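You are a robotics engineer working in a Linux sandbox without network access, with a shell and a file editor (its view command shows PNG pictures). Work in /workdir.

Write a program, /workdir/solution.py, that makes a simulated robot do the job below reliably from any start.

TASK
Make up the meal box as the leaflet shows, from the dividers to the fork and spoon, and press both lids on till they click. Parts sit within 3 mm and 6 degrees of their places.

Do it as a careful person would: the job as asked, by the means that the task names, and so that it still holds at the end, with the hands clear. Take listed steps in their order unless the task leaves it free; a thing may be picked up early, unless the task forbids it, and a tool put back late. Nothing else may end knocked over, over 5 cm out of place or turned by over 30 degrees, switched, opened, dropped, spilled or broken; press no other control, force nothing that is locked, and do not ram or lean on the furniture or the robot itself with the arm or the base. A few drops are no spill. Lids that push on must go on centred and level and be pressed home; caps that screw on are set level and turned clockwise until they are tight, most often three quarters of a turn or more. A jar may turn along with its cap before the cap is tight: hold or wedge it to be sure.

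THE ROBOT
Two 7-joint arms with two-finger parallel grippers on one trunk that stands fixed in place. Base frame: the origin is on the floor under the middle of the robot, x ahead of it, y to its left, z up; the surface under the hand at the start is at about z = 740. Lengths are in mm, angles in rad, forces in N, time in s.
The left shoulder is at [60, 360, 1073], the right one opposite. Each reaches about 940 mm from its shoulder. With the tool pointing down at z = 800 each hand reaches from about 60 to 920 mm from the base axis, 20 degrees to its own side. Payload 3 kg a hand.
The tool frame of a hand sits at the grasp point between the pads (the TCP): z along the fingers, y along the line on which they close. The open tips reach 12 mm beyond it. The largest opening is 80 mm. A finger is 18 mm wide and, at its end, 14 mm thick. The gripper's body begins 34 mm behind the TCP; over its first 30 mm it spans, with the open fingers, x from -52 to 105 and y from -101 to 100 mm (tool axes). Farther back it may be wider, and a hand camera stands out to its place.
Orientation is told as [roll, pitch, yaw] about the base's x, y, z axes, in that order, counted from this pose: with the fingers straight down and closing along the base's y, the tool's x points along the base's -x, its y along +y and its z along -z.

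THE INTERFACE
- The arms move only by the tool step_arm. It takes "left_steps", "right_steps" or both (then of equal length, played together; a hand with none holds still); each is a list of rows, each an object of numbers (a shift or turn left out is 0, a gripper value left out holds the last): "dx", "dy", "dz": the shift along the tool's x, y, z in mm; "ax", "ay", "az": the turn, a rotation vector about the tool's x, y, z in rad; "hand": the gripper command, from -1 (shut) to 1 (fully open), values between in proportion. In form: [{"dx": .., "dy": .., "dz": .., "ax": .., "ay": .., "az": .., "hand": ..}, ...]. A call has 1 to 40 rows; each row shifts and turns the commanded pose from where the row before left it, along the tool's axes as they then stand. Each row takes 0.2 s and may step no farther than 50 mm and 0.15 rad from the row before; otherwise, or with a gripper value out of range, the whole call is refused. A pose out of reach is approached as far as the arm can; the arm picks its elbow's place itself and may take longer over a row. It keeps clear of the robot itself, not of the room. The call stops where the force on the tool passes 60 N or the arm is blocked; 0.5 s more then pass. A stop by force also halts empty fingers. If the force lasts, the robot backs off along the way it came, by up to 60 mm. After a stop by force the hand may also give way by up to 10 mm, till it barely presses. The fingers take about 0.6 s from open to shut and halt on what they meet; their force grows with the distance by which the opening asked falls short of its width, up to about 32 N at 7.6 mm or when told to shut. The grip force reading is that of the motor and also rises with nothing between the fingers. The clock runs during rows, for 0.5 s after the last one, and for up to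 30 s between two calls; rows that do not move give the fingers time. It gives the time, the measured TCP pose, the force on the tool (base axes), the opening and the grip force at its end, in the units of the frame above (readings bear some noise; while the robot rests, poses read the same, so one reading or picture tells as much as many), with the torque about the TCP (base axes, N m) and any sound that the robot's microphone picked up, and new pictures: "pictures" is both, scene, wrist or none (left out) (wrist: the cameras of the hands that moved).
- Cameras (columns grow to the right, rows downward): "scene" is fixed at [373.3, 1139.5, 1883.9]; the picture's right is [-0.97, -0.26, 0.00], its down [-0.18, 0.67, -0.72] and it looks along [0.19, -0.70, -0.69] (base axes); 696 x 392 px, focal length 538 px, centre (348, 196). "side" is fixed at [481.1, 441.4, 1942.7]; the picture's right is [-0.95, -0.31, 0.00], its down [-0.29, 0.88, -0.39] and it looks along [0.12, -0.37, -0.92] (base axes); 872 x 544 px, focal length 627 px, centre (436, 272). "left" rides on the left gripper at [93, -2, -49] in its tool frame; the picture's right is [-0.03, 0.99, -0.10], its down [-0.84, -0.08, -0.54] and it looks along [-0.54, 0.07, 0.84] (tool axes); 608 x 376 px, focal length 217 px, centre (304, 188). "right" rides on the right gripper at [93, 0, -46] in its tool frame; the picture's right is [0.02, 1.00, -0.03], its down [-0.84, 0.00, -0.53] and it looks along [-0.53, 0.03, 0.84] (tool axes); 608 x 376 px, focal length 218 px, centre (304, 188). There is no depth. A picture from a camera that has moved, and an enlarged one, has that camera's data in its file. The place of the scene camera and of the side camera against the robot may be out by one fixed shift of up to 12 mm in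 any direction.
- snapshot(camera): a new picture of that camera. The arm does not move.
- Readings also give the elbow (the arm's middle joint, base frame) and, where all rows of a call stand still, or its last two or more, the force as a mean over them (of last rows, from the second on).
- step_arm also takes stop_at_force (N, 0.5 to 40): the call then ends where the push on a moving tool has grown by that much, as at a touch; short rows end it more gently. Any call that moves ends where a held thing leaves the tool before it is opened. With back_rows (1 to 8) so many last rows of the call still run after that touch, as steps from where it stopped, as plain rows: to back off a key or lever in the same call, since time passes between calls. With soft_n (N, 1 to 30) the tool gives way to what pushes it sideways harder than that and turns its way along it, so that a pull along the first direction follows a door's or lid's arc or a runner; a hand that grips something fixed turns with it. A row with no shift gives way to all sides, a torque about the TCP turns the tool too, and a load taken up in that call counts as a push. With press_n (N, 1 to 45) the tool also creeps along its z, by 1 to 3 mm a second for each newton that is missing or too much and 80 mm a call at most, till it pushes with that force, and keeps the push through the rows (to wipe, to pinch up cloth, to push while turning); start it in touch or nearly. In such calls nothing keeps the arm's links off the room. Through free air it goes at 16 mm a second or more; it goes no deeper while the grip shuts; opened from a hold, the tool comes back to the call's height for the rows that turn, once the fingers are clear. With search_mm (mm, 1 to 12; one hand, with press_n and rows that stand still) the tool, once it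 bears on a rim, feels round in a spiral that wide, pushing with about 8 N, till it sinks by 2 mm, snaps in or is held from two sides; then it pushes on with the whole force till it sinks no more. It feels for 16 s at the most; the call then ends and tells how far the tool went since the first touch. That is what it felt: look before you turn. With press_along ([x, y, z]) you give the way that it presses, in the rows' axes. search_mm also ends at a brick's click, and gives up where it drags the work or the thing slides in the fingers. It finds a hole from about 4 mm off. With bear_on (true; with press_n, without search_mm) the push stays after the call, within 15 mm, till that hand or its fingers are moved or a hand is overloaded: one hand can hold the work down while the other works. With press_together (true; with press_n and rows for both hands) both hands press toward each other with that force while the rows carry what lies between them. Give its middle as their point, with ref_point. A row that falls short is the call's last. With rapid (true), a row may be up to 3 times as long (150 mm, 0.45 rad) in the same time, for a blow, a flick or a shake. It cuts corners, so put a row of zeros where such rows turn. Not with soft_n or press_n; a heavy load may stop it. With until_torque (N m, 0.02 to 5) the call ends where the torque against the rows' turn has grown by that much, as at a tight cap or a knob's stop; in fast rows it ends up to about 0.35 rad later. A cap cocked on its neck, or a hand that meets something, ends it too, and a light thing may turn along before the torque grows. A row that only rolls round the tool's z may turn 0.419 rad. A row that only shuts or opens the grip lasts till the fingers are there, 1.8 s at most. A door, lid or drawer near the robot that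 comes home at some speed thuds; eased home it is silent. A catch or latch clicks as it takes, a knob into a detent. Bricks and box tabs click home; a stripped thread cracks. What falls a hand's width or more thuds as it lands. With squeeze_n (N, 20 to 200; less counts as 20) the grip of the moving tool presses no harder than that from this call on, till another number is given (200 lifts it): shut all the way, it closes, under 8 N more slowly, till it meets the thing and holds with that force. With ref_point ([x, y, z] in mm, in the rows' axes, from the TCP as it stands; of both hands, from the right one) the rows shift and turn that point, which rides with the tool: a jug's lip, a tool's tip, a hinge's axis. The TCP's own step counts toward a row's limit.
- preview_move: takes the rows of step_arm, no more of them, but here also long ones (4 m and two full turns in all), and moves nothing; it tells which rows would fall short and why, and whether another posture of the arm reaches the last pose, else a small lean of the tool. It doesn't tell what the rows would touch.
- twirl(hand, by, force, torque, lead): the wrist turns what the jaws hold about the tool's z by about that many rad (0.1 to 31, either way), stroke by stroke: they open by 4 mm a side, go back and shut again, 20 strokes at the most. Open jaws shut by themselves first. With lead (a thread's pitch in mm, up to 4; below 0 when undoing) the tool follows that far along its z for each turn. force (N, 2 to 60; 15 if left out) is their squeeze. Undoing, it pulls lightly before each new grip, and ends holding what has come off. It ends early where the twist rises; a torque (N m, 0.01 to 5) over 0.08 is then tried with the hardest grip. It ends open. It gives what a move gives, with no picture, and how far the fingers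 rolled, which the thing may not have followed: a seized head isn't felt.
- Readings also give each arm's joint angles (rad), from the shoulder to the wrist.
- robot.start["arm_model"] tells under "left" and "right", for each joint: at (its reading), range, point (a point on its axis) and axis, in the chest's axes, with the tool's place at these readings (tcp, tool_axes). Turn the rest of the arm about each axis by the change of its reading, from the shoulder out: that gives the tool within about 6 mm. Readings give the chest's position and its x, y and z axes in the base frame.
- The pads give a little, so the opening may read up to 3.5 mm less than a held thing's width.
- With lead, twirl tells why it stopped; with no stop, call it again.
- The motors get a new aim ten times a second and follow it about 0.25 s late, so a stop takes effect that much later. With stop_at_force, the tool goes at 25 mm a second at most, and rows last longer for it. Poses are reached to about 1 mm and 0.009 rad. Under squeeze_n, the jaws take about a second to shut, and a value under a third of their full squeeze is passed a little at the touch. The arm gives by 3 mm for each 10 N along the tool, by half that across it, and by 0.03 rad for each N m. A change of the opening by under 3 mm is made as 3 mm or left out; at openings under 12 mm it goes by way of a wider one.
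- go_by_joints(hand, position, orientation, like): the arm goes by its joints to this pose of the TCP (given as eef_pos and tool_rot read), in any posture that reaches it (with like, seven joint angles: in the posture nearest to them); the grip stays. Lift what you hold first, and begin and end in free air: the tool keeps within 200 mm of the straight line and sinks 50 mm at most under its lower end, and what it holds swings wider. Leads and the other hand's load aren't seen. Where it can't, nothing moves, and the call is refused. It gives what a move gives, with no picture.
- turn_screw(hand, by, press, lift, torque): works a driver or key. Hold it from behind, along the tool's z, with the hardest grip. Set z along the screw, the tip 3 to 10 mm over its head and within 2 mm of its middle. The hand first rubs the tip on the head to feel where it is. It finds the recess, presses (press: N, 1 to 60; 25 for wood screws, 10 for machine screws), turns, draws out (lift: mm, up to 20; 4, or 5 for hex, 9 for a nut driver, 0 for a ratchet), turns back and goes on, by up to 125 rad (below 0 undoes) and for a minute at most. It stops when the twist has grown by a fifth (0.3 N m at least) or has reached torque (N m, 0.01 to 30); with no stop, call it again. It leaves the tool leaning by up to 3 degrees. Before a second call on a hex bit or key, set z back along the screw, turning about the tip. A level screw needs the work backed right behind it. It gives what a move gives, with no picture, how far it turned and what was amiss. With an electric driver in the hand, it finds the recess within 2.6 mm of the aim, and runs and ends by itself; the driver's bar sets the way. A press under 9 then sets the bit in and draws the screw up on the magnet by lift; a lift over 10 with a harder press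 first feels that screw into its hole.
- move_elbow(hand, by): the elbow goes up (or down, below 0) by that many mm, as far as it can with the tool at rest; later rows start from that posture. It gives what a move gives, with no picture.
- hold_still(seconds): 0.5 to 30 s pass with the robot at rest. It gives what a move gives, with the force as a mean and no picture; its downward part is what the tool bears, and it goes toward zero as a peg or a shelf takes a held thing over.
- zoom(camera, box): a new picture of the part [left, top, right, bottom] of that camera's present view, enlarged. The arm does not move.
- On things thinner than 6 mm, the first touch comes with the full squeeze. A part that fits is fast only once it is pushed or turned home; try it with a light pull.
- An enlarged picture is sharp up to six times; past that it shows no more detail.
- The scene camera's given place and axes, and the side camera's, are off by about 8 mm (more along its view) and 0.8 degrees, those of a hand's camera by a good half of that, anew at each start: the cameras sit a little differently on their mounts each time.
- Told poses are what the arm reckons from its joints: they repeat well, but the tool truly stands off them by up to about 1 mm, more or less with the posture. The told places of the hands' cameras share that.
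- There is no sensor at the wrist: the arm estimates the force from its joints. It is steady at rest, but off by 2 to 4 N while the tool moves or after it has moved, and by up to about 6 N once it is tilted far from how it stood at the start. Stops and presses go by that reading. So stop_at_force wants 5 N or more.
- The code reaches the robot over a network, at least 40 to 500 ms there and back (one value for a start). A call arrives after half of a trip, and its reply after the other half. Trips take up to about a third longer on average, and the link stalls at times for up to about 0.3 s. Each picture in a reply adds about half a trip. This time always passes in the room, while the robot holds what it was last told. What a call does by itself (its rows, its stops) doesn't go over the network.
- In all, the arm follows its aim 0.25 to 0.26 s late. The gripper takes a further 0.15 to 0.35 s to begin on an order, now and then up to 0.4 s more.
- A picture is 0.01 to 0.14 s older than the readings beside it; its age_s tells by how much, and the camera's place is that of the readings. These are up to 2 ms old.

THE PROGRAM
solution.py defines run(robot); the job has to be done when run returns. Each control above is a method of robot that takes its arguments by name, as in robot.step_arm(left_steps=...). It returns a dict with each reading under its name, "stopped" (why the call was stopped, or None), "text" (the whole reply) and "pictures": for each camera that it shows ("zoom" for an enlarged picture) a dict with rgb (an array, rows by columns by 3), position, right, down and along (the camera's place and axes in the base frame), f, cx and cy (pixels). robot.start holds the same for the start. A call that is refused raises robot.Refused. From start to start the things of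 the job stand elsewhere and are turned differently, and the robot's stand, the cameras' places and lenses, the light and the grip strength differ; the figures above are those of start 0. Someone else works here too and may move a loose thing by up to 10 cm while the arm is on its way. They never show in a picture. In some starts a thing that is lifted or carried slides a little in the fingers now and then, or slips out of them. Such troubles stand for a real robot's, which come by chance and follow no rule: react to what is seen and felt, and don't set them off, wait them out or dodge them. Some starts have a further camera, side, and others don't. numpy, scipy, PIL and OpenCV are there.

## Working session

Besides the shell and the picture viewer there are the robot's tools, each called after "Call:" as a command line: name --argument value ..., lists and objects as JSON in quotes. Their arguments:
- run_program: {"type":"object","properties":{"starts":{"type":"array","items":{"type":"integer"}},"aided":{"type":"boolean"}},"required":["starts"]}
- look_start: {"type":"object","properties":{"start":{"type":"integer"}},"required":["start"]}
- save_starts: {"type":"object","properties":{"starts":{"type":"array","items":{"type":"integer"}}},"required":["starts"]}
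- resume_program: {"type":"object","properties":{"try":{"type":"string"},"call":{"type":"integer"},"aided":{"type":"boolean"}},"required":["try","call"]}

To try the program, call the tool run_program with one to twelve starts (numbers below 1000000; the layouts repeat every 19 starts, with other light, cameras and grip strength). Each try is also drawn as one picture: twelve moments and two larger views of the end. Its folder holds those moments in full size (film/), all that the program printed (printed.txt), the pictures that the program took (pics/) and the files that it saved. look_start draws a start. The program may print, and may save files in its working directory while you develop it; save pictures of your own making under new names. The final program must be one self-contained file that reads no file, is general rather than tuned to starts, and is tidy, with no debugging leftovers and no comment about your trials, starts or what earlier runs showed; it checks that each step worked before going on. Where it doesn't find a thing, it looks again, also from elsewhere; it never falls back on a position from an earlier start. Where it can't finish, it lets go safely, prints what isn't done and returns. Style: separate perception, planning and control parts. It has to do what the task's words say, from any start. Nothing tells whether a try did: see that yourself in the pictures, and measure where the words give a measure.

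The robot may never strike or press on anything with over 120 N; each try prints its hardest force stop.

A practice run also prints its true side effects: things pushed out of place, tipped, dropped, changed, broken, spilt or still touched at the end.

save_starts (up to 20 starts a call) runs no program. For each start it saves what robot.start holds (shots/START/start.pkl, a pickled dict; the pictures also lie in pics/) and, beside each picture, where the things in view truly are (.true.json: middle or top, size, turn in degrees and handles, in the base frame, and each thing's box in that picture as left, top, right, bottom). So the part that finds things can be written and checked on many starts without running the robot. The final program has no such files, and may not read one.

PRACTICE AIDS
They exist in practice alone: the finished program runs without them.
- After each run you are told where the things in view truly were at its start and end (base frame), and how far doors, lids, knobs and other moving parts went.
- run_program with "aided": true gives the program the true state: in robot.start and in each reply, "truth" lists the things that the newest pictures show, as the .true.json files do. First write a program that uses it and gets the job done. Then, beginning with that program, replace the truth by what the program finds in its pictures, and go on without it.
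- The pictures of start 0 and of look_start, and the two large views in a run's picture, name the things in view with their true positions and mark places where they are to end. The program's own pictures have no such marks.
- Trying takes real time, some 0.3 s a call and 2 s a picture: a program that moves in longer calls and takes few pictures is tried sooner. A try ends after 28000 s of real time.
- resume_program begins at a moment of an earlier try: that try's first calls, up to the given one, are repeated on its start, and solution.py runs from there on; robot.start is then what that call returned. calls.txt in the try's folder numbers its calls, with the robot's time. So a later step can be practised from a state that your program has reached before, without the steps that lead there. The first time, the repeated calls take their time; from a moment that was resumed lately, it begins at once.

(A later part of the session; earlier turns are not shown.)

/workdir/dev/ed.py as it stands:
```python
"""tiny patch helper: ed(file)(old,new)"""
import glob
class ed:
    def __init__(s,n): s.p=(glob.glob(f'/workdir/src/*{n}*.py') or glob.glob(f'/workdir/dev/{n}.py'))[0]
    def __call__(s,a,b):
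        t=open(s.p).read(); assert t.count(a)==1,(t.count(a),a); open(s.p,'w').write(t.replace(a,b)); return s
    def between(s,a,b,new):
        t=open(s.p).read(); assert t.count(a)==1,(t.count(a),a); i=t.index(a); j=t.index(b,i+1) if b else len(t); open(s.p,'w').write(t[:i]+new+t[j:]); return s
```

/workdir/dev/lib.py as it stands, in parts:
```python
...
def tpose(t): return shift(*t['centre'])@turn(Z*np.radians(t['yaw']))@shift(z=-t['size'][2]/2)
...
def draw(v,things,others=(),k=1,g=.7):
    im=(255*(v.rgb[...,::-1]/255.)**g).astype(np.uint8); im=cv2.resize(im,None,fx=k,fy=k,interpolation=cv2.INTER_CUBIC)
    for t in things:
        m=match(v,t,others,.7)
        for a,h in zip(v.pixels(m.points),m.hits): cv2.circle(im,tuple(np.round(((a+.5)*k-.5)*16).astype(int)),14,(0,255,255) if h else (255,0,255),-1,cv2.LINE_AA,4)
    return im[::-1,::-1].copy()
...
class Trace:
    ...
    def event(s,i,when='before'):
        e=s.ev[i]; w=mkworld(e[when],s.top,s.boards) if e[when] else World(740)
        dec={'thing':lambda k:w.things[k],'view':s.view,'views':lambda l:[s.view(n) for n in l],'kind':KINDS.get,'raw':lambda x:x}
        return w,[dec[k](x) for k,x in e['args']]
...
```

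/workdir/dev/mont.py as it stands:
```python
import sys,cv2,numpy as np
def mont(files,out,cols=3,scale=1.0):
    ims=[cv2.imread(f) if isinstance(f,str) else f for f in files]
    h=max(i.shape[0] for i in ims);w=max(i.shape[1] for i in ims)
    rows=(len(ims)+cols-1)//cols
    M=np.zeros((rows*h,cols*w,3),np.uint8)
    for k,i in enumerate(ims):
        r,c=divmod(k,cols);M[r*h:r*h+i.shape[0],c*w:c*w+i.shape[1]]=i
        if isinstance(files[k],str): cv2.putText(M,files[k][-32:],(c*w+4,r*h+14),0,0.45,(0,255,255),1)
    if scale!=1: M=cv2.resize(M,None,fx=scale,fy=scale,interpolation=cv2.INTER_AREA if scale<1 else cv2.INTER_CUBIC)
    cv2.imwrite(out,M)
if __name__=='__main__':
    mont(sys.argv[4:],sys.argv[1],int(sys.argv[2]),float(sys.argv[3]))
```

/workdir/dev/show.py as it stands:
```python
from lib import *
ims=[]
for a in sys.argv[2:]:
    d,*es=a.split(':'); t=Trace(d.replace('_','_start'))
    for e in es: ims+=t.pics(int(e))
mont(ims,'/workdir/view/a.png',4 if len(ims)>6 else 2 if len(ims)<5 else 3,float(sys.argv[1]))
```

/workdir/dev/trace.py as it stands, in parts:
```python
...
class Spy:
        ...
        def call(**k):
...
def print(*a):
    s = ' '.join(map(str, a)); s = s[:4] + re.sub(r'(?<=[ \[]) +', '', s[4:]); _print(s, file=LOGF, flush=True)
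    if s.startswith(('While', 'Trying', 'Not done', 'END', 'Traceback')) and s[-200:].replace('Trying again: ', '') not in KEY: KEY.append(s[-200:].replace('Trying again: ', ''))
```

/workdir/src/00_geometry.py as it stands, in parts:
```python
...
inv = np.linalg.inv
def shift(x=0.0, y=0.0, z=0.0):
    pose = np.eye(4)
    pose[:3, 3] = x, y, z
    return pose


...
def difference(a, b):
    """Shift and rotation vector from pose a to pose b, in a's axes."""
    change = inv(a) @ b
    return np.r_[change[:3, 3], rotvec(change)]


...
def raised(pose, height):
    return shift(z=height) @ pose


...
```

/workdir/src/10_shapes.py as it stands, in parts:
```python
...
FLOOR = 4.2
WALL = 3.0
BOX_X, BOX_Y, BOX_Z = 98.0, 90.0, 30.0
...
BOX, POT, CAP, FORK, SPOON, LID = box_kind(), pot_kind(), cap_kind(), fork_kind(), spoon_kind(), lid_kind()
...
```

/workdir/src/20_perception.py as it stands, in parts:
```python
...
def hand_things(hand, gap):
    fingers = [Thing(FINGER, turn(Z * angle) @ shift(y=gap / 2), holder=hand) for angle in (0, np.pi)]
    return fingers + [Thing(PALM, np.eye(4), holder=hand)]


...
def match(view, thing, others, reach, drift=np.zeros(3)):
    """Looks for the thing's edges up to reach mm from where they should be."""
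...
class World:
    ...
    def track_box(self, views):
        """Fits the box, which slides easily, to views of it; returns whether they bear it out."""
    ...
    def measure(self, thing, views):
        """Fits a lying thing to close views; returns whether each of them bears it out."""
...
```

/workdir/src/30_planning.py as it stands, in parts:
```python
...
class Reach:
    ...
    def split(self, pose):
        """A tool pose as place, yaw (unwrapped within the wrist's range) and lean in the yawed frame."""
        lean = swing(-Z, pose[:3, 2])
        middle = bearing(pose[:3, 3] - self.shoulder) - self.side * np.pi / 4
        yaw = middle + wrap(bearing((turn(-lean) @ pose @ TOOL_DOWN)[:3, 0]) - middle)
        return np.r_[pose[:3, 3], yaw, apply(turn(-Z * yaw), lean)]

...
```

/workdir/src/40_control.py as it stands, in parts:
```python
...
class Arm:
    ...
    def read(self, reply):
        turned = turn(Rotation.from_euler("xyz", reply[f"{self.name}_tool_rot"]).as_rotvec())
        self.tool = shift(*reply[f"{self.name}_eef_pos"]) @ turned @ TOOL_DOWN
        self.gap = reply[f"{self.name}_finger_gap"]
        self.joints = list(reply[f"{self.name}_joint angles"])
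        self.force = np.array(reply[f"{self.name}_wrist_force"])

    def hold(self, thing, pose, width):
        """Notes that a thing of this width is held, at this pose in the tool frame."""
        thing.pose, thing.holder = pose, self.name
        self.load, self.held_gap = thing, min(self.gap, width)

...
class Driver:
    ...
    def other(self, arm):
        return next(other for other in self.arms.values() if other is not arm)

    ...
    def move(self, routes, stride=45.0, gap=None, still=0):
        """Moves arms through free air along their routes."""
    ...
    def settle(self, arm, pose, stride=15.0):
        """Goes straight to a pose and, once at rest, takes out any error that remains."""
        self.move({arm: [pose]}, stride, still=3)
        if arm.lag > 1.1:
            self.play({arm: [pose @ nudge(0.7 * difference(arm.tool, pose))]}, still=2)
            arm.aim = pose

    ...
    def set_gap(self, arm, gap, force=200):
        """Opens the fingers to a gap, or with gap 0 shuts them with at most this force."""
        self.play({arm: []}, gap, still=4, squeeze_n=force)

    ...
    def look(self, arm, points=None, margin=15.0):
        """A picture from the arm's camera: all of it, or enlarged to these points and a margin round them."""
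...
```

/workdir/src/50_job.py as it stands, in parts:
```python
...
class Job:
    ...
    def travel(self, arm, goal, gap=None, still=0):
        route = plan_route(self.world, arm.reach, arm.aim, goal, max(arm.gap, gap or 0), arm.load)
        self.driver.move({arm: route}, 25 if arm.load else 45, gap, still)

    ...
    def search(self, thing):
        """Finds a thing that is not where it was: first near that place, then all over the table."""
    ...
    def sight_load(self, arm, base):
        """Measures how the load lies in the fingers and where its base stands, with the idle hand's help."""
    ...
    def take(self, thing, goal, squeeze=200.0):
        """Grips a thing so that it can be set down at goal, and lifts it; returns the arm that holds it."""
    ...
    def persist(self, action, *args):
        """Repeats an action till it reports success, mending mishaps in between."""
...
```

View /workdir/view/a.png

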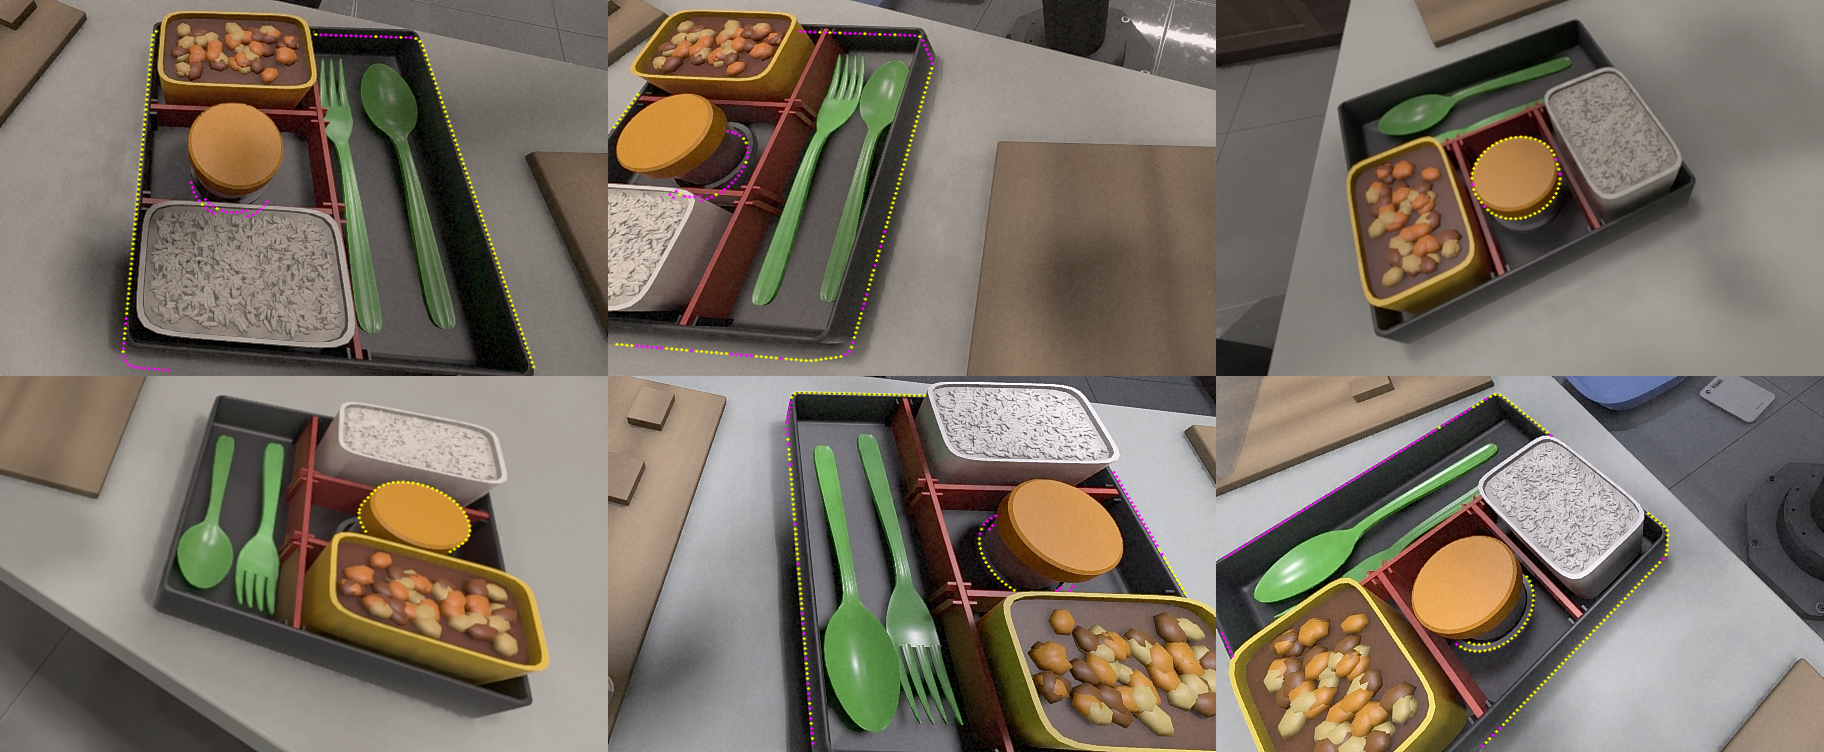

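```bash
cd /workdir && cat > dev/kicks.py <<'E'
import sys,re,glob
for f in sorted(glob.glob(f'/workdir/runs/{sys.argv[1]}/trace.txt')):
    cur=None; out=[]
    for l in open(f):
        m=re.match(r'#\d+ (take|push|press_on) (\w+)',l)
        if m: name=m[2][:2]; cur=None if m[1]=='take' else m[1][:2]+'-'+name
        if re.match(r'#\d+ put',l): cur=name
        m=re.search(r'measure box\[.*-> (\w+) d\[(\S+) (\S+) \S+ \S+ \S+ ([^\] ]+)',l)
        if m and cur:
            out.append(f"{cur}({float(m[2]):.0f},{float(m[3]):.0f})" if m[1]=='True' else cur+'(LOST)'); cur=None
    print(f.split('start')[1][:2].strip('/'),' '.join(o for o in out[:18] if not re.search(r'\(-?[01],-?[01]\)',o)))
E
python3 dev/kicks.py '014_*'; sed -n 1,40p dev/diag.py | cut -c1-200
```

```text
10 fo(5,4) fo(1,3) sp(-6,-1) sp(1,-5)
11 
12 lo(2,0) sh(-5,1) fo(0,2) sp(0,-2)
13 
14 fo(-0,3) sp(-0,-3)
15 sp(0,-4)
16 lo(LOST) pr-lo(2,-1) pr-sh(LOST) pr-sh(2,-1) ri(LOST) ri(0,-3) ri(1,-3) ri(-0,-3) ri(0,-3) ri(0,-3) ri(0,-3) ri(0,-3)
17 
18 fo(-0,5) pu-fo(-2,-1)
5 fo(-0,4) sp(-0,-2) sp(-2,10)
8 fo(-2,3) sp(-2,-5) pu-sp(2,-0)
9 fo(0,5) sp(0,-2)
def _probe(j, arm, tag):
    b = j.world.box.pose
    vs = [j.driver.look(arm), j.driver.look(j.driver.other(arm), j.world.box.skin)]
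    ok = j.world.track_box(vs); print('   DIAG', tag, ok, difference(b, j.world.box.pose) * [1,1,1,57,57,57], 'gap', arm.gap, 'tool in box', (inv(j.world.box.pose) @ arm.tool)[:3, 3], 's', round(j.wor
def let_go(self, arm):
    t = arm.load; d = t.kind in (FORK, SPOON)
    if d: _probe(self, arm, 'lowered')
    arm.unload()
    self.driver.set_gap(arm, release_gap(arm.gap))
    if d: _probe(self, arm, 'opened')
    self.driver.move({arm: [backed_off(arm.aim, 35)]}, 12)
    if d: _probe(self, arm, 'backed')
Job.let_go = let_go
```

```bash
cd /workdir && grep -H "DIAG" runs/*/trace.txt | cut -c6-170 | head -30; grep -h "squee200.*g1[12]\.\|^#.* put\|take fork" runs/014_start9/trace.txt | tail -8; grep -n "squee200" runs/014_start18/trace.txt | sed -n 17,20p
```

```text
012_start0/trace.txt:   DIAG lowered True [-0. 0.1 -0. 0. -0. -0. ] gap 7.5 tool in box [4.1 -38.6 20.7] s 0.996
012_start0/trace.txt:   DIAG opened True [0.2 4.1 -0. 0. -0. 0.4] gap 11.6 tool in box [3.4 -42.9 20.2] s 0.996
012_start0/trace.txt:   DIAG backed True [0.1 -0.3 -0. 0. -0. 0. ] gap 11.6 tool in box [3.1 -42.7 55. ] s 0.996
012_start0/trace.txt:   DIAG lowered True [0.1 0.1 -0. 0. -0. 0.1] gap 7.8 tool in box [6.9 -66.7 23.5] s 0.996
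012_start0/trace.txt:   DIAG opened True [0.2 -2.9 -0. 0. -0. -0.2] gap 12.5 tool in box [6.7 -63.7 22.9] s 0.996
012_start0/trace.txt:   DIAG backed True [-0.1 -0.3 -0. -0. 0. -0. ] gap 12.8 tool in box [11.7 -64.4 57.3] s 0.996
012_start2/trace.txt:   DIAG lowered True [-0. 0.2 -0. -0. -0. -0. ] gap 8.0 tool in box [5.9 -39.3 23. ] s 1.039
012_start2/trace.txt:   DIAG opened True [0.2 6.2 0. -0. 0. 0.3] gap 12.8 tool in box [5. -45.4 21. ] s 1.039
012_start2/trace.txt:   DIAG backed True [-0.2 -0.1 -0. -0. -0. 0.1] gap 12.8 tool in box [5. -46. 55.5] s 1.039
012_start2/trace.txt:   DIAG lowered True [0. 0. 0. -0. 0. 0.1] gap 11.2 tool in box [-46.1 -66.8 25.2] s 1.039
012_start2/trace.txt:   DIAG opened True [-0.5 -3. 0. -0. 0. 0.6] gap 16.0 tool in box [-45.8 -63.5 24.8] s 1.039
012_start2/trace.txt:   DIAG backed True [0.2 0.1 0. -0. -0. -0.1] gap 16.0 tool in box [-57.1 -61.8 55.4] s 1.039
012_start4/trace.txt:   DIAG lowered True [-0.2 0.3 0. -0. -0. -0. ] gap 6.8 tool in box [4.4 -34.6 21.4] s 0.922
012_start4/trace.txt:   DIAG opened True [-0.4 6. 0. -0. -0. -0.1] gap 11.8 tool in box [4.8 -40.6 21.6] s 0.922
012_start4/trace.txt:   DIAG backed True [-0. -0.2 0. -0. -0. -0. ] gap 11.8 tool in box [5.6 -40.5 53.9] s 0.922
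012_start4/trace.txt:   DIAG lowered True [-0.3 -0.4 0. -0. -0. -0.1] gap 6.8 tool in box [5. -62.4 22.6] s 0.922
012_start4/trace.txt:   DIAG opened True [-0.1 -5.6 0. -0. -0. -0. ] gap 12.2 tool in box [5.1 -56.7 21.9] s 0.922
012_start4/trace.txt:   DIAG backed True [0.1 -0.3 0. -0. -0. -0. ] gap 12.2 tool in box [5.2 -56.4 56.5] s 0.922
012_start4/trace.txt:   DIAG lowered True [3.4 0.5 0. -0. -0. -0.5] gap 6.8 tool in box [0.5 -63.2 22.5] s 0.922
012_start4/trace.txt:   DIAG opened True [-0.2 -6.4 0. -0. 0. 0.1] gap 12.2 tool in box [0.7 -56.8 21.4] s 0.922
012_start4/trace.txt:   DIAG backed True [-3. -0.9 0. -0. -0. 0.4] gap 12.2 tool in box [4.5 -56.5 56.3] s 0.922
012_start4/trace.txt:   DIAG lowered True [0. -0.2 0. -0. -0. 0. ] gap 6.8 tool in box [4.8 -62.2 22.3] s 0.922
012_start4/trace.txt:   DIAG opened True [0.1 -1.8 0. -0. -0. -0.1] gap 12.2 tool in box [4.8 -60.2 22.2] s 0.922
012_start4/trace.txt:   DIAG backed True [-0.2 -1.3 0. -0. -0. 0.1] gap 12.2 tool in box [4.9 -59.3 54.8] s 0.922
#210 put left
#238 put left
#270 take fork[580.7 -404.9 771.2] 200.00
#276 put right
   #288 r squee200 z767.9 F[0 -2 -1] g12.5 
#316 put right
   #328 r squee200 z768.6 F[-2 -1 2] g12.7 
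#372 put right
```

```bash
cd /workdir && cat > dev/diag.py <<'E'
def make_up(j):
    j.persist(j.survey); j.persist(j.station_box)
    w, d = j.world, j.driver
    t = next(t for t in j.steps if t.kind is FORK)
    j.measure(t); goal = w.box.pose @ shift(0, -60 * w.scale, FLOOR * w.scale)
    arm = j.take(t, goal); hold = inv(t.pose); width = arm.gap
    j.travel(arm, raised(goal @ hold, 55), still=2); j.sight_load(arm, w.box); hold = inv(t.pose)
    rot = hold.copy(); rot[1, 3] = 0
    arm.held_gap = -100
    def A(): d.set_gap(arm, width + 4.5)
    def B(): d.set_gap(arm, width + 4.5, 20)
    def C(): d.set_gap(arm, width - 1.5); d.set_gap(arm, width + 2)
    def D(): d.set_gap(arm, width + 2)
    def F(): d.set_gap(arm, width + 3.2)
    def G(): d.set_gap(arm, width - 3.2); d.set_gap(arm, width + 3.2)
    def E():
        rows = [dict(dx=0.05 * (-1) ** k, hand=(width + 3.5) * min(k + 1, 12) / 12 / 40 - 1) for k in range(16)]
        arm.read(d.call('step_arm', **{arm.name + '_steps': rows}))
    def H(): arm.read(d.call('step_arm', **{arm.name + '_steps': [dict(hand=(width + 4.5) / 40 - 1)]}))
    def I(): arm.read(d.call('step_arm', **{arm.name + '_steps': [dict(dx=.1, hand=(width + 4.5) / 40 - 1), dict(dx=-.1)] + [dict(dx=0.)] * 3}))
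    for f, c, sq in ((A, 0, 200), (H, 0, 200), (I, 0, 200), (B, 0, 20), (C, 0, 200), (D, 0, 200), (E, 0, 200), (F, 0, 200), (G, 0, 200), (A, 2, 200), (A, 4, 200), (A, 6, 200)):
        y = -(BOX_Y - WALL) * w.scale + (width + 4.5) / 2 + 15 + c
        pose = w.box.pose @ shift(0, y, FLOOR * w.scale + .3) @ rot
        d.settle(arm, raised(pose, 4)); d.settle(arm, pose); d.set_gap(arm, 0, sq)
        w.track_box([d.look(arm), d.look(d.other(arm), w.box.skin)]); b = w.box.pose; g0 = arm.gap
        f()
        ok = w.track_box([d.look(arm), d.look(d.other(arm), w.box.skin)])
        KEY.append(f"{f.__name__} c{c} sq{sq} gap {g0}->{arm.gap} kick {difference(b, w.box.pose)[:2]} {ok}")
        d.set_gap(arm, 0, sq); d.move({arm: [raised(arm.aim, 4)]})
    arm.held_gap = width
    j.wind_up = lambda: None
Job.make_up = make_up
E
cat dev/build.py; python3 dev/build.py dev/trace.py dev/diag.py
```

```text
import glob,sys
s=''.join(open(f).read() for f in sorted(glob.glob('/workdir/src/*.py')))
for extra in sys.argv[1:]: s+='\n\n'+open(extra).read()
open('/workdir/solution.py','w').write(s); compile(s,'solution.py','exec'); print(len(s.splitlines()),'lines')
2179 lines
```

Call:
run_program --starts '[9]' --aided true

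```text
start 9: the program ran to its end; ended at 282 s after 210 calls; force stops 0; side effects: meal fork is still touched; picture: runs/015_start9/film.png
truly, at the start (base frame, mm): meal box middle [769.0, -125.0, 763.0], turned 131.0 degrees; long divider middle [898.0, 174.0, 769.0], turned 82.0 degrees; short divider middle [853.0, 112.0, 769.0], turned 85.0 degrees; short divider middle [791.0, 142.0, 769.0], turned 82.0 degrees; rice tub middle [719.0, 184.0, 779.0], turned -147.0 degrees; stew tub middle [594.0, 78.0, 777.0], turned 44.0 degrees; sauce pot middle [809.0, 339.0, 765.0], turned 44.0 degrees; takeaway fork middle [581.0, -406.0, 771.0], turned -89.0 degrees; takeaway spoon middle [511.0, -401.0, 767.0], turned 70.0 degrees; sauce pot lid middle [725.0, 359.0, 754.0], turned -30.0 degrees; meal box lid middle [725.0, -471.0, 786.0], turned -19.0 degrees; meal lid board middle [651.0, -415.0, 756.0], turned -91.0 degrees
truly, at the end (base frame, mm): meal box middle [764.0, -120.0, 763.0], turned 63.0 degrees; long divider middle [898.0, 174.0, 769.0], turned 82.0 degrees; short divider middle [853.0, 112.0, 769.0], turned 85.0 degrees; short divider middle [791.0, 142.0, 769.0], turned 82.0 degrees; rice tub middle [719.0, 184.0, 779.0], turned -147.0 degrees; stew tub middle [594.0, 78.0, 777.0], turned 44.0 degrees; sauce pot middle [809.0, 339.0, 765.0], turned 44.0 degrees; takeaway fork middle [820.0, -146.0, 761.0], turned 62.0 degrees; takeaway spoon middle [511.0, -401.0, 767.0], turned 70.0 degrees; sauce pot lid middle [725.0, 359.0, 754.0], turned -30.0 degrees; meal box lid middle [725.0, -471.0, 786.0], turned -19.0 degrees; meal box leaflet middle [1117.0, -52.0, 880.0], turned -90.0 degrees; divider board middle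 [762.0, 192.0, 756.0], turned -98.0 degrees; meal lid board middle [651.0, -415.0, 756.0], turned -91.0 degrees
the box is not where it was.
A c0 sq200 gap 7.5->12.5 kick [ 0.1 -5.5] True
H c0 sq200 gap 7.5->11.7 kick [ 0.3 -5. ] True
I c0 sq200 gap 7.5->11.7 kick [ 0.3 -5.9] True
B c0 sq20 gap 7.8->12.0 kick [ 0.5 -6. ] True
C c0 sq200 gap 7.8->9.6 kick [ 0.3 -3.6] True
D c0 sq200 gap 7.8->9.4 kick [ 0.2 -5.4] True
E c0 sq200 gap 7.3->10.9 kick [ 0.  -5.4] True
F c0 sq200 gap 7.3->10.4 kick [ 0.3 -4.8] True
G c0 sq200 gap 7.5->10.9 kick [-0.3 -5. ] True
A c2 sq200 gap 7.5->11.4 kick [ 0.1 -3.7] True
A c4 sq200 gap 7.5->11.4 kick [-0.  -1.4] True
A c6 sq200 gap 7.5->11.4 kick [-0.  0.] True
END t 282.4 calls 210 views 86 cpu 33
```

```bash
cd /workdir && python3 - <<'E'
import sys; sys.path.insert(0,'dev')
from ed import ed
e=ed('diag')
e.between("    def A()","        y = -(BOX_Y","""    for f, c, sq in (((13,), 0, 200), ((14,), 0, 200), ((15.5,), 0, 200), ((17,), 0, 200), ((19,), 0, 200), ((21,), 0, 200), ((23,), 0, 200), ((4, 13), 0, 200), ((4,), 0, 200), ((6,), 0, 200), ((3.2, 15), 0, 200), ((0.3,0.6,0.9,1.2), 0, 200), ((17, 20.5), 0, 200), ('twirl',0,200)):
""")
e("        f()\n","""        if f == 'twirl': arm.read(d.call('twirl', hand=arm.name, by=0.1, force=5)); arm.aim = arm.tool
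        else:
            for g in f: d.set_gap(arm, g)
""")
e("f.__name__","f")
E
python3 dev/build.py dev/trace.py dev/diag.py
```

```text
2170 lines
```

Call:
run_program --starts '[9]' --aided true

```text
start 9: the program ran to its end; ended at 277 s after 218 calls; force stops 0; side effects: meal fork is still touched; picture: runs/016_start9/film.png
truly, at the start (base frame, mm): meal box middle [769.0, -125.0, 763.0], turned 131.0 degrees; long divider middle [898.0, 174.0, 769.0], turned 82.0 degrees; short divider middle [853.0, 112.0, 769.0], turned 85.0 degrees; short divider middle [791.0, 142.0, 769.0], turned 82.0 degrees; rice tub middle [719.0, 184.0, 779.0], turned -147.0 degrees; stew tub middle [594.0, 78.0, 777.0], turned 44.0 degrees; sauce pot middle [809.0, 339.0, 765.0], turned 44.0 degrees; takeaway fork middle [581.0, -406.0, 771.0], turned -89.0 degrees; takeaway spoon middle [511.0, -401.0, 767.0], turned 70.0 degrees; sauce pot lid middle [725.0, 359.0, 754.0], turned -30.0 degrees; meal box lid middle [725.0, -471.0, 786.0], turned -19.0 degrees; meal lid board middle [651.0, -415.0, 756.0], turned -91.0 degrees
truly, at the end (base frame, mm): meal box middle [762.0, -131.0, 763.0], turned 63.0 degrees; long divider middle [898.0, 174.0, 769.0], turned 82.0 degrees; short divider middle [853.0, 112.0, 769.0], turned 85.0 degrees; short divider middle [791.0, 142.0, 769.0], turned 82.0 degrees; rice tub middle [719.0, 184.0, 779.0], turned -147.0 degrees; stew tub middle [594.0, 78.0, 777.0], turned 44.0 degrees; sauce pot middle [809.0, 339.0, 765.0], turned 44.0 degrees; takeaway fork middle [818.0, -158.0, 761.0], turned 58.0 degrees; takeaway spoon middle [511.0, -401.0, 767.0], turned 70.0 degrees; sauce pot lid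 middle [725.0, 359.0, 754.0], turned -30.0 degrees; meal box lid middle [725.0, -471.0, 786.0], turned -19.0 degrees; divider board middle [762.0, 192.0, 756.0], turned -98.0 degrees; meal box leaflet middle [1117.0, -52.0, 880.0], turned -90.0 degrees; meal lid board middle [651.0, -415.0, 756.0], turned -91.0 degrees
(13,) c0 sq200 gap 7.5->12.5 kick [ 0.1 -5. ] True
(14,) c0 sq200 gap 7.5->13.5 kick [-0.  -4.6] True
(15.5,) c0 sq200 gap 7.5->15.6 kick [ 0.3 -4. ] True
(17,) c0 sq200 gap 7.5->17.4 kick [-0.1 -4. ] True
(19,) c0 sq200 gap 7.5->18.5 kick [ 0.  -4.5] True
(21,) c0 sq200 gap 7.5->21.6 kick [ 0.1 -7.7] True
(23,) c0 sq200 gap 7.5->22.6 kick [ 0.1 -7.3] True
(4, 13) c0 sq200 gap 7.5->12.7 kick [-0.3 -4.7] True
(4,) c0 sq200 gap 7.5->7.8 kick [-0.  0.] True
(6,) c0 sq200 gap 7.5->7.8 kick [0. 0.] True
(3.2, 15) c0 sq200 gap 7.5->14.8 kick [ 0.2 -4.7] True
(0.3, 0.6, 0.9, 1.2) c0 sq200 gap 7.5->7.5 kick [ 0. -0.] True
(17, 20.5) c0 sq200 gap 7.5->20.5 kick [ 0.  -5.8] True
twirl c0 sq200 gap 7.5->14.8 kick [-0.1 -4.8] True
END t 276.5 calls 218 views 88 cpu 32
```

```bash
cd /workdir
awk '/take long/{f=1} f' runs/014_start13/trace.txt | grep -v "JOINTS\|missing" | head -24 | cut -c1-175; echo; awk '/take long/{f=1} f' runs/014_start17/trace.txt | grep -v "JOINTS\|missing" | head -14 | cut -c1-175; echo; awk '/take long/{f=1} f' runs/014_start12/trace.txt | grep -v "JOINTS\|missing" | head -14 | cut -c1-175
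```

```text
#76 take long divider[892.4 316. 766.6] 200.00
   pick left [-53.6 3.2 27. ] z[0.0, -0.14, -0.99] open 21 cost 10.2
   #82 l stop_8 z780.8 F[0 0 0] g20.6 
   #83 l squee200 z781.1 F[0 0 0] g1.9 
#84 put left
  E20 measure_load long divider(held) -> True d[0.3 -0.3 1.9 -0.4 -0.4 -0.1] | long :60/108,65/190,83/48,81/70
  E21 match_up long divider(held) box[681. -44.1 759.1] -> d[1.6 -0.2 -0.4 -0.1 -0.1 -0.2] d[0. -0. 0. -0. -0. 0.] | long :67/108,73/190,88/48,79/68 box:83/282,97/218,90/262,8
   #92 l stop_8 z813.3 F[-1 1 -1] g1.9 
   #93 l stop_8 z806.2 F[0 0 0] g1.9 
   #94 l stop_8 z802.7 F[0 0 1] g1.9 touch 
   lowered to 28.1 [0.6 0.3 -28.1 -0.3 0.1 -0. ]
  E22 measure_load long divider(held) -> True d[0.1 0.2 0.2 0. 0.2 0.2] | long :71/111,71/189,87/46,84/70
  E23 match_up long divider(held) box[681. -44. 759.1] -> d[0. -0.2 -0.3 -0.1 -0.1 -0.2] d[0. -0. 0. -0. -0. 0.] | long :70/108,73/191,87/47,86/71 box:81/280,97/219,92/260,90/
   #101 l stop_8 z812.7 F[0 0 0] g1.9 
   #102 l stop_8 z806.5 F[0 0 0] g1.9 
   #103 l stop_8 z802.7 F[0 -1 0] g1.9 touch 
   lowered to 28.1 [0.8 0.7 -28. 0.3 0.2 0.1]
  E24 measure_load long divider(held) -> True d[-0. 0.2 0.2 0.1 0.2 0.2] | long :67/112,71/189,85/46,80/70
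  E25 match_up long divider(held) box[680.9 -44. 759.1] -> d[-0.1 -0.2 -0.4 -0.1 -0.2 -0.2] d[0. -0. 0. -0. -0. 0.] | long :68/110,71/188,85/47,80/71 box:80/283,97/218,91/261,
   #110 l stop_8 z812.8 F[0 1 -1] g1.9 
   #111 l stop_8 z807.3 F[0 0 -1] g1.9 
   #112 l stop_8 z802.8 F[0 0 1] g1.9 touch 
   lowered to 28.0 [-0. 0.4 -28. -0.1 0.1 -0.1]
  E26 measure_load long divider(held) -> True d[-0. 0.2 0.3 -0. 0.2 0.2] | long :68/111,72/190,85/46,85/71

#61 take long divider[830.6 511.9 756.6] 200.00
   pick left [0. 1.4 24.6] z[-0.0, -0.07, -1.0] open 17 cost 1.9
   #66 l stop_8 z770.2 F[0 1 2] g17.4 
   #67 l squee200 z770.4 F[1 2 1] g1.7 
#68 put left
  E19 measure_load long divider(held) -> True d[0.8 0.5 0.1 1.1 -0.1 -0.4] | long :6/106,6/188,5/83,6/119
  E20 match_up long divider(held) box[694.4 -11.1 756.9] -> d[-0.2 0. -0.1 0.1 0. -0.1] d[-0. -0. -0. 0. -0. 0.] | long :77/81,76/143,3/107,4/129 box:95/203,95/131,100/311,100
   #76 l stop_8 z806.4 F[0 0 1] g1.7 
   #77 l stop_8 z800.5 F[1 0 1] g1.7 
   #78 l stop_8 z788.5 F[1 0 0] g1.7 touch 
   lowered to 16.3 [0.4 0.8 -16.2 0. -0.3 0. ]
  E21 measure_load long divider(held) -> True d[-0.2 0.1 0.5 0.1 5.2 -0.3] | long :13/101,15/172,7/87,6/126
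  E22 match_up long divider(held) box[694.5 -11.3 756.9] -> d[-0.2 -0. -0.2 -0. -0. 0. ] d[-0. -0. 0. 0. -0. 0.] | long :74/81,77/140,7/107,9/129 box:95/204,100/138,100/311,10
   #85 l stop_8 z804.8 F[0 0 2] g1.7 

#58 take long divider[798.6 423.8 766.3] 200.00
   pick left [0. 0. 24.2] z[0.0, 0.0, -1.0] open 15 cost 0.0
   #62 l stop_8 z778.0 F[-1 0 0] g15.1 
   #63 l squee200 z778.2 F[-1 0 0] g2.3 
#64 put left
  E19 measure_load long divider(held) -> True d[2. 0.3 0.4 0.6 -1.5 1.5] | long :85/80,91/143,74/133,65/133
  E20 match_up long divider(held) box[709.5 91.7 759.4] -> d[0.3 0. -0.2 0.1 -0. 0. ] d[0.1 -0.1 0. 0. -0. -0. ] | long :85/80,89/143,71/132,66/133 box:31/192,63/106,100/344,1
   #72 l stop_8 z807.8 F[0 -1 1] g2.3 
   #73 l stop_8 z802.3 F[-1 0 2] g2.3 
   #74 l stop_8 z792.8 F[-1 0 2] g2.3 touch 
   lowered to 20.2 [-1.3 0.9 -20.2 -0. -0.8 0.4]
  E21 measure_load long divider(held) -> True d[-0. 0.1 -0.2 0.2 0.2 -0. ] | long :86/81,91/141,74/131,71/133
  E22 match_up long divider(held) box[711.7 92.2 759.4] -> d[0.1 0.1 -0.4 0.2 -0. -0. ] d[-0. 0. 0. 0. -0. 0.] | long :85/81,91/142,74/130,73/131 box:96/195,96/113,100/354,100
   #81 l stop_8 z808.4 F[-1 0 1] g2.3 
```

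```bash
cd /workdir && python3 dev/show.py 0.8 014_13:21 014_17:20 014_12:20
```

```text
(no output)
```

View /workdir/view/a.png

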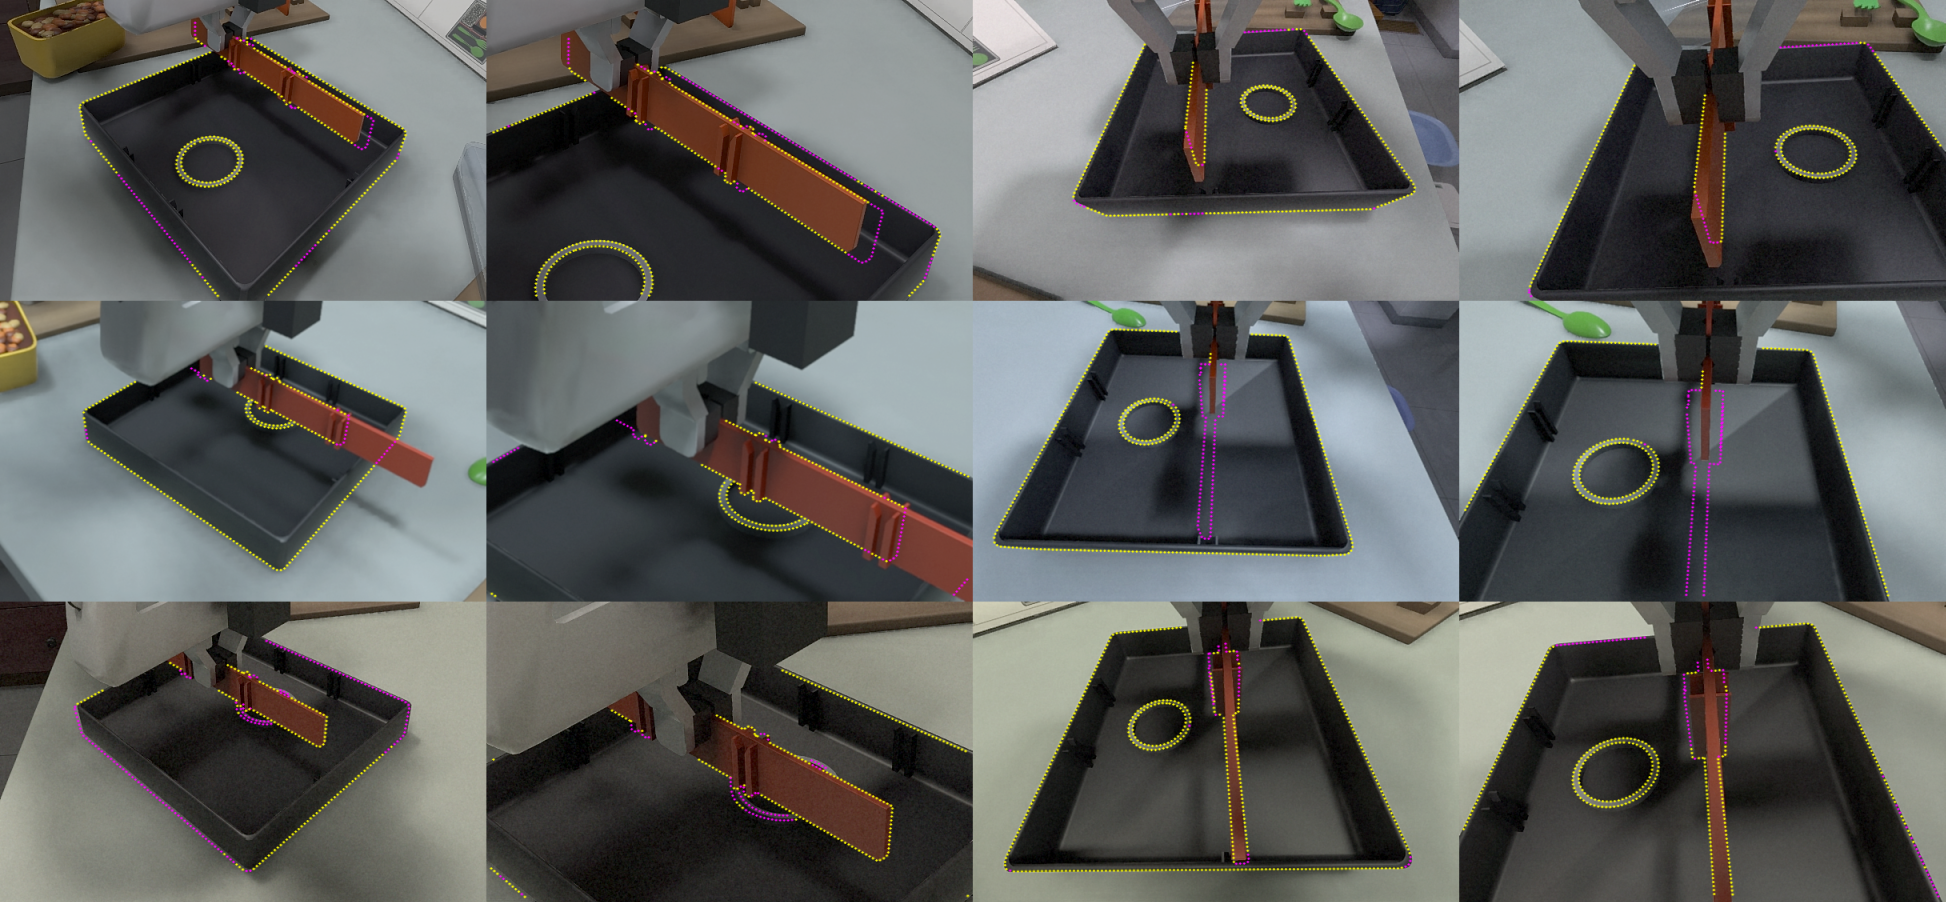

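```bash
cd /workdir && cat > dev/t_cal.py <<'E'
from lib import *
for d in sorted(glob.glob('/workdir/runs/'+sys.argv[1])):
    t=Trace(d); i=[k for k,e in enumerate(t.ev) if e['name']=='calibrate'][-1]
    w,(vs,_)=t.event(i,'after')
    q=lambda v,th:(lambda m:f"{100*m.hits.mean():.0f}" if len(m.hits)>20 else '-')(match(v,th,w.things,.7))
    tr=next(x for v in vs if v.truth for x in v.truth if x['name']=='meal box')
    print(d.split('start')[1],*[f"{h[0]}{(m.error*[1,1,1,1e3,1e3,1e3]).round(1)}" for h,m in t.mounts.items()],'box',difference(tpose(tr),w.box.pose)[:3].round(1))
    print('    ',' '.join(f"{v.hand[0]}{q(v,w.box)}/"+'/'.join(q(v,f) for f in hand_things(v.hand,v.gaps[v.hand])[:2]) for v in vs[10:]))
    if len(sys.argv)>2: mont([draw(v,[w.box]+hand_things(v.hand,v.gaps[v.hand])[:2],w.things) for v in vs[10:] if v.hand==sys.argv[2]],'/workdir/view/a.png',3,1.0)
E
python3 dev/t_cal.py '014_*' | sed 's/  */ /g'; python3 dev/t_cal.py 014_start12 left >/dev/null
```

```text
10 l[ 2.8 0.4 1.5 -2.4 6.3 -3.2] r[ 0.2 -0.7 -1.6 2.2 -1.6 3. ] box [-0.7 -0.7 -0.4]
 l-/80/85 r-/82/80 l-/89/84 r-/86/84 l92/-/- l100/-/- l78/-/- r75/-/- r65/-/- r47/-/-
11 l[-0.5 1. -2.2 5.3 -7.3 3.9] r[-3.4 0. -4.9 -6.1 0.6 -6.1] box [ 0.1 0. -0.8]
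 l-/77/81 r100/71/82 l-/71/84 r-/83/88 l90/-/- l96/-/- l97/-/- r96/-/- r100/-/- r100/-/-
12 l[ 3.3 -1.8 2.2 0.4 -1.2 1.6] r[-0.4 -0.5 4.3 -0.7 -1.9 1.9] box [ 1. -0.7 -0.8]
 l-/38/20 r-/80/96 l-/37/18 r-/90/93 l74/-/- l93/-/- l98/-/- r94/-/- r99/-/- r78/-/-
13 l[-4.3 -1.2 4.9 1.9 -3.2 7.6] r[ 1. 2. 1. -3.3 -13.9 -6.5] box [ 0.1 -1.3 -1. ]
 l-/92/71 r-/81/78 l-/83/86 r-/81/84 l87/-/- l100/-/- l99/-/- r100/-/- r100/-/- r100/-/96
14 l[ 1.7 1.1 4.6 -0.5 -1.6 1. ] r[-0.3 -2.9 2.1 -2.3 6.6 5.5] box [-0.2 0.5 0.2]
 l-/80/82 r100/73/86 l-/85/86 r-/85/86 l85/-/- l100/-/- l98/-/- r100/-/- r100/-/- r99/-/-
15 l[ 2.3 0.3 -5. -4.6 -6.8 8.7] r[-1.3 -1.8 8.8 -3.4 -2.8 -5.8] box [ 0.2 0.2 -0.6]
 l-/82/84 r-/91/91 l-/92/85 r-/87/88 l100/-/- l100/-/- l98/-/- r99/-/- r88/-/- r100/-/-
16 l[ 0.3 3.2 2.7 6.9 7. -1.1] r[-3.2 4. -4. -4.3 0.1 2.8] box [ 0.7 -0.6 -2. ]
 l-/79/80 r-/40/32 l-/86/78 r-/46/46 l45/-/- l39/-/- l20/-/- r71/-/- r72/-/- r54/-/-
17 l[-0.4 -2.1 -0.4 -5.1 -5. -3.1] r[ 2.9 1.3 5.7 2.4 -6.1 0.2] box [-0.2 0.2 -0.1]
 l-/80/80 r-/85/90 l-/85/83 r-/85/83 l100/-/- l100/-/- l100/-/- r100/-/- r100/-/- r98/-/-
18 l[ 2.6 -1.4 -4.4 7.3 -7. -0.8] r[-4.9 1.7 4.1 -4.4 -3.2 -3.6] box [ 0.8 1. -0.9]
 l-/81/84 r-/47/42 l-/90/81 r-/54/30 l100/-/- l100/-/- l100/-/- r38/-/- r76/-/- r91/-/-
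5 l[ 1.9 1.9 9.5 1.3 -1.6 -1.4] r[ -2.3 0.5 -13.7 1.5 -3.6 1.8] box [ 0.3 -0.4 -0.5]
 l-/86/84 r100/76/78 l-/83/85 r-/89/84 l76/-/- l100/-/- l71/-/- r98/-/- r100/-/- r99/-/-
8 l[ 0. -1.9 -3.5 -2.7 4.1 6.8] r[ 3.7 2.5 13. 1.1 9.8 -3.5] box [-0.3 0.8 -0.9]
 l-/79/80 r31/56/23 l-/88/85 r-/79/28 l84/-/- l99/-/- l86/-/- r46/-/- r53/-/- r75/-/-
9 l[-2.3 1.2 12.9 3.8 1.7 5.2] r[ 0.7 6.1 -0.3 1.8 -9.3 6.6] box [ 0.4 -0.1 0.1]
 l-/93/90 r100/64/80 l-/87/91 r-/88/85 l66/-/- l98/-/- l98/-/- r100/-/- r100/-/- r100/-/-
```

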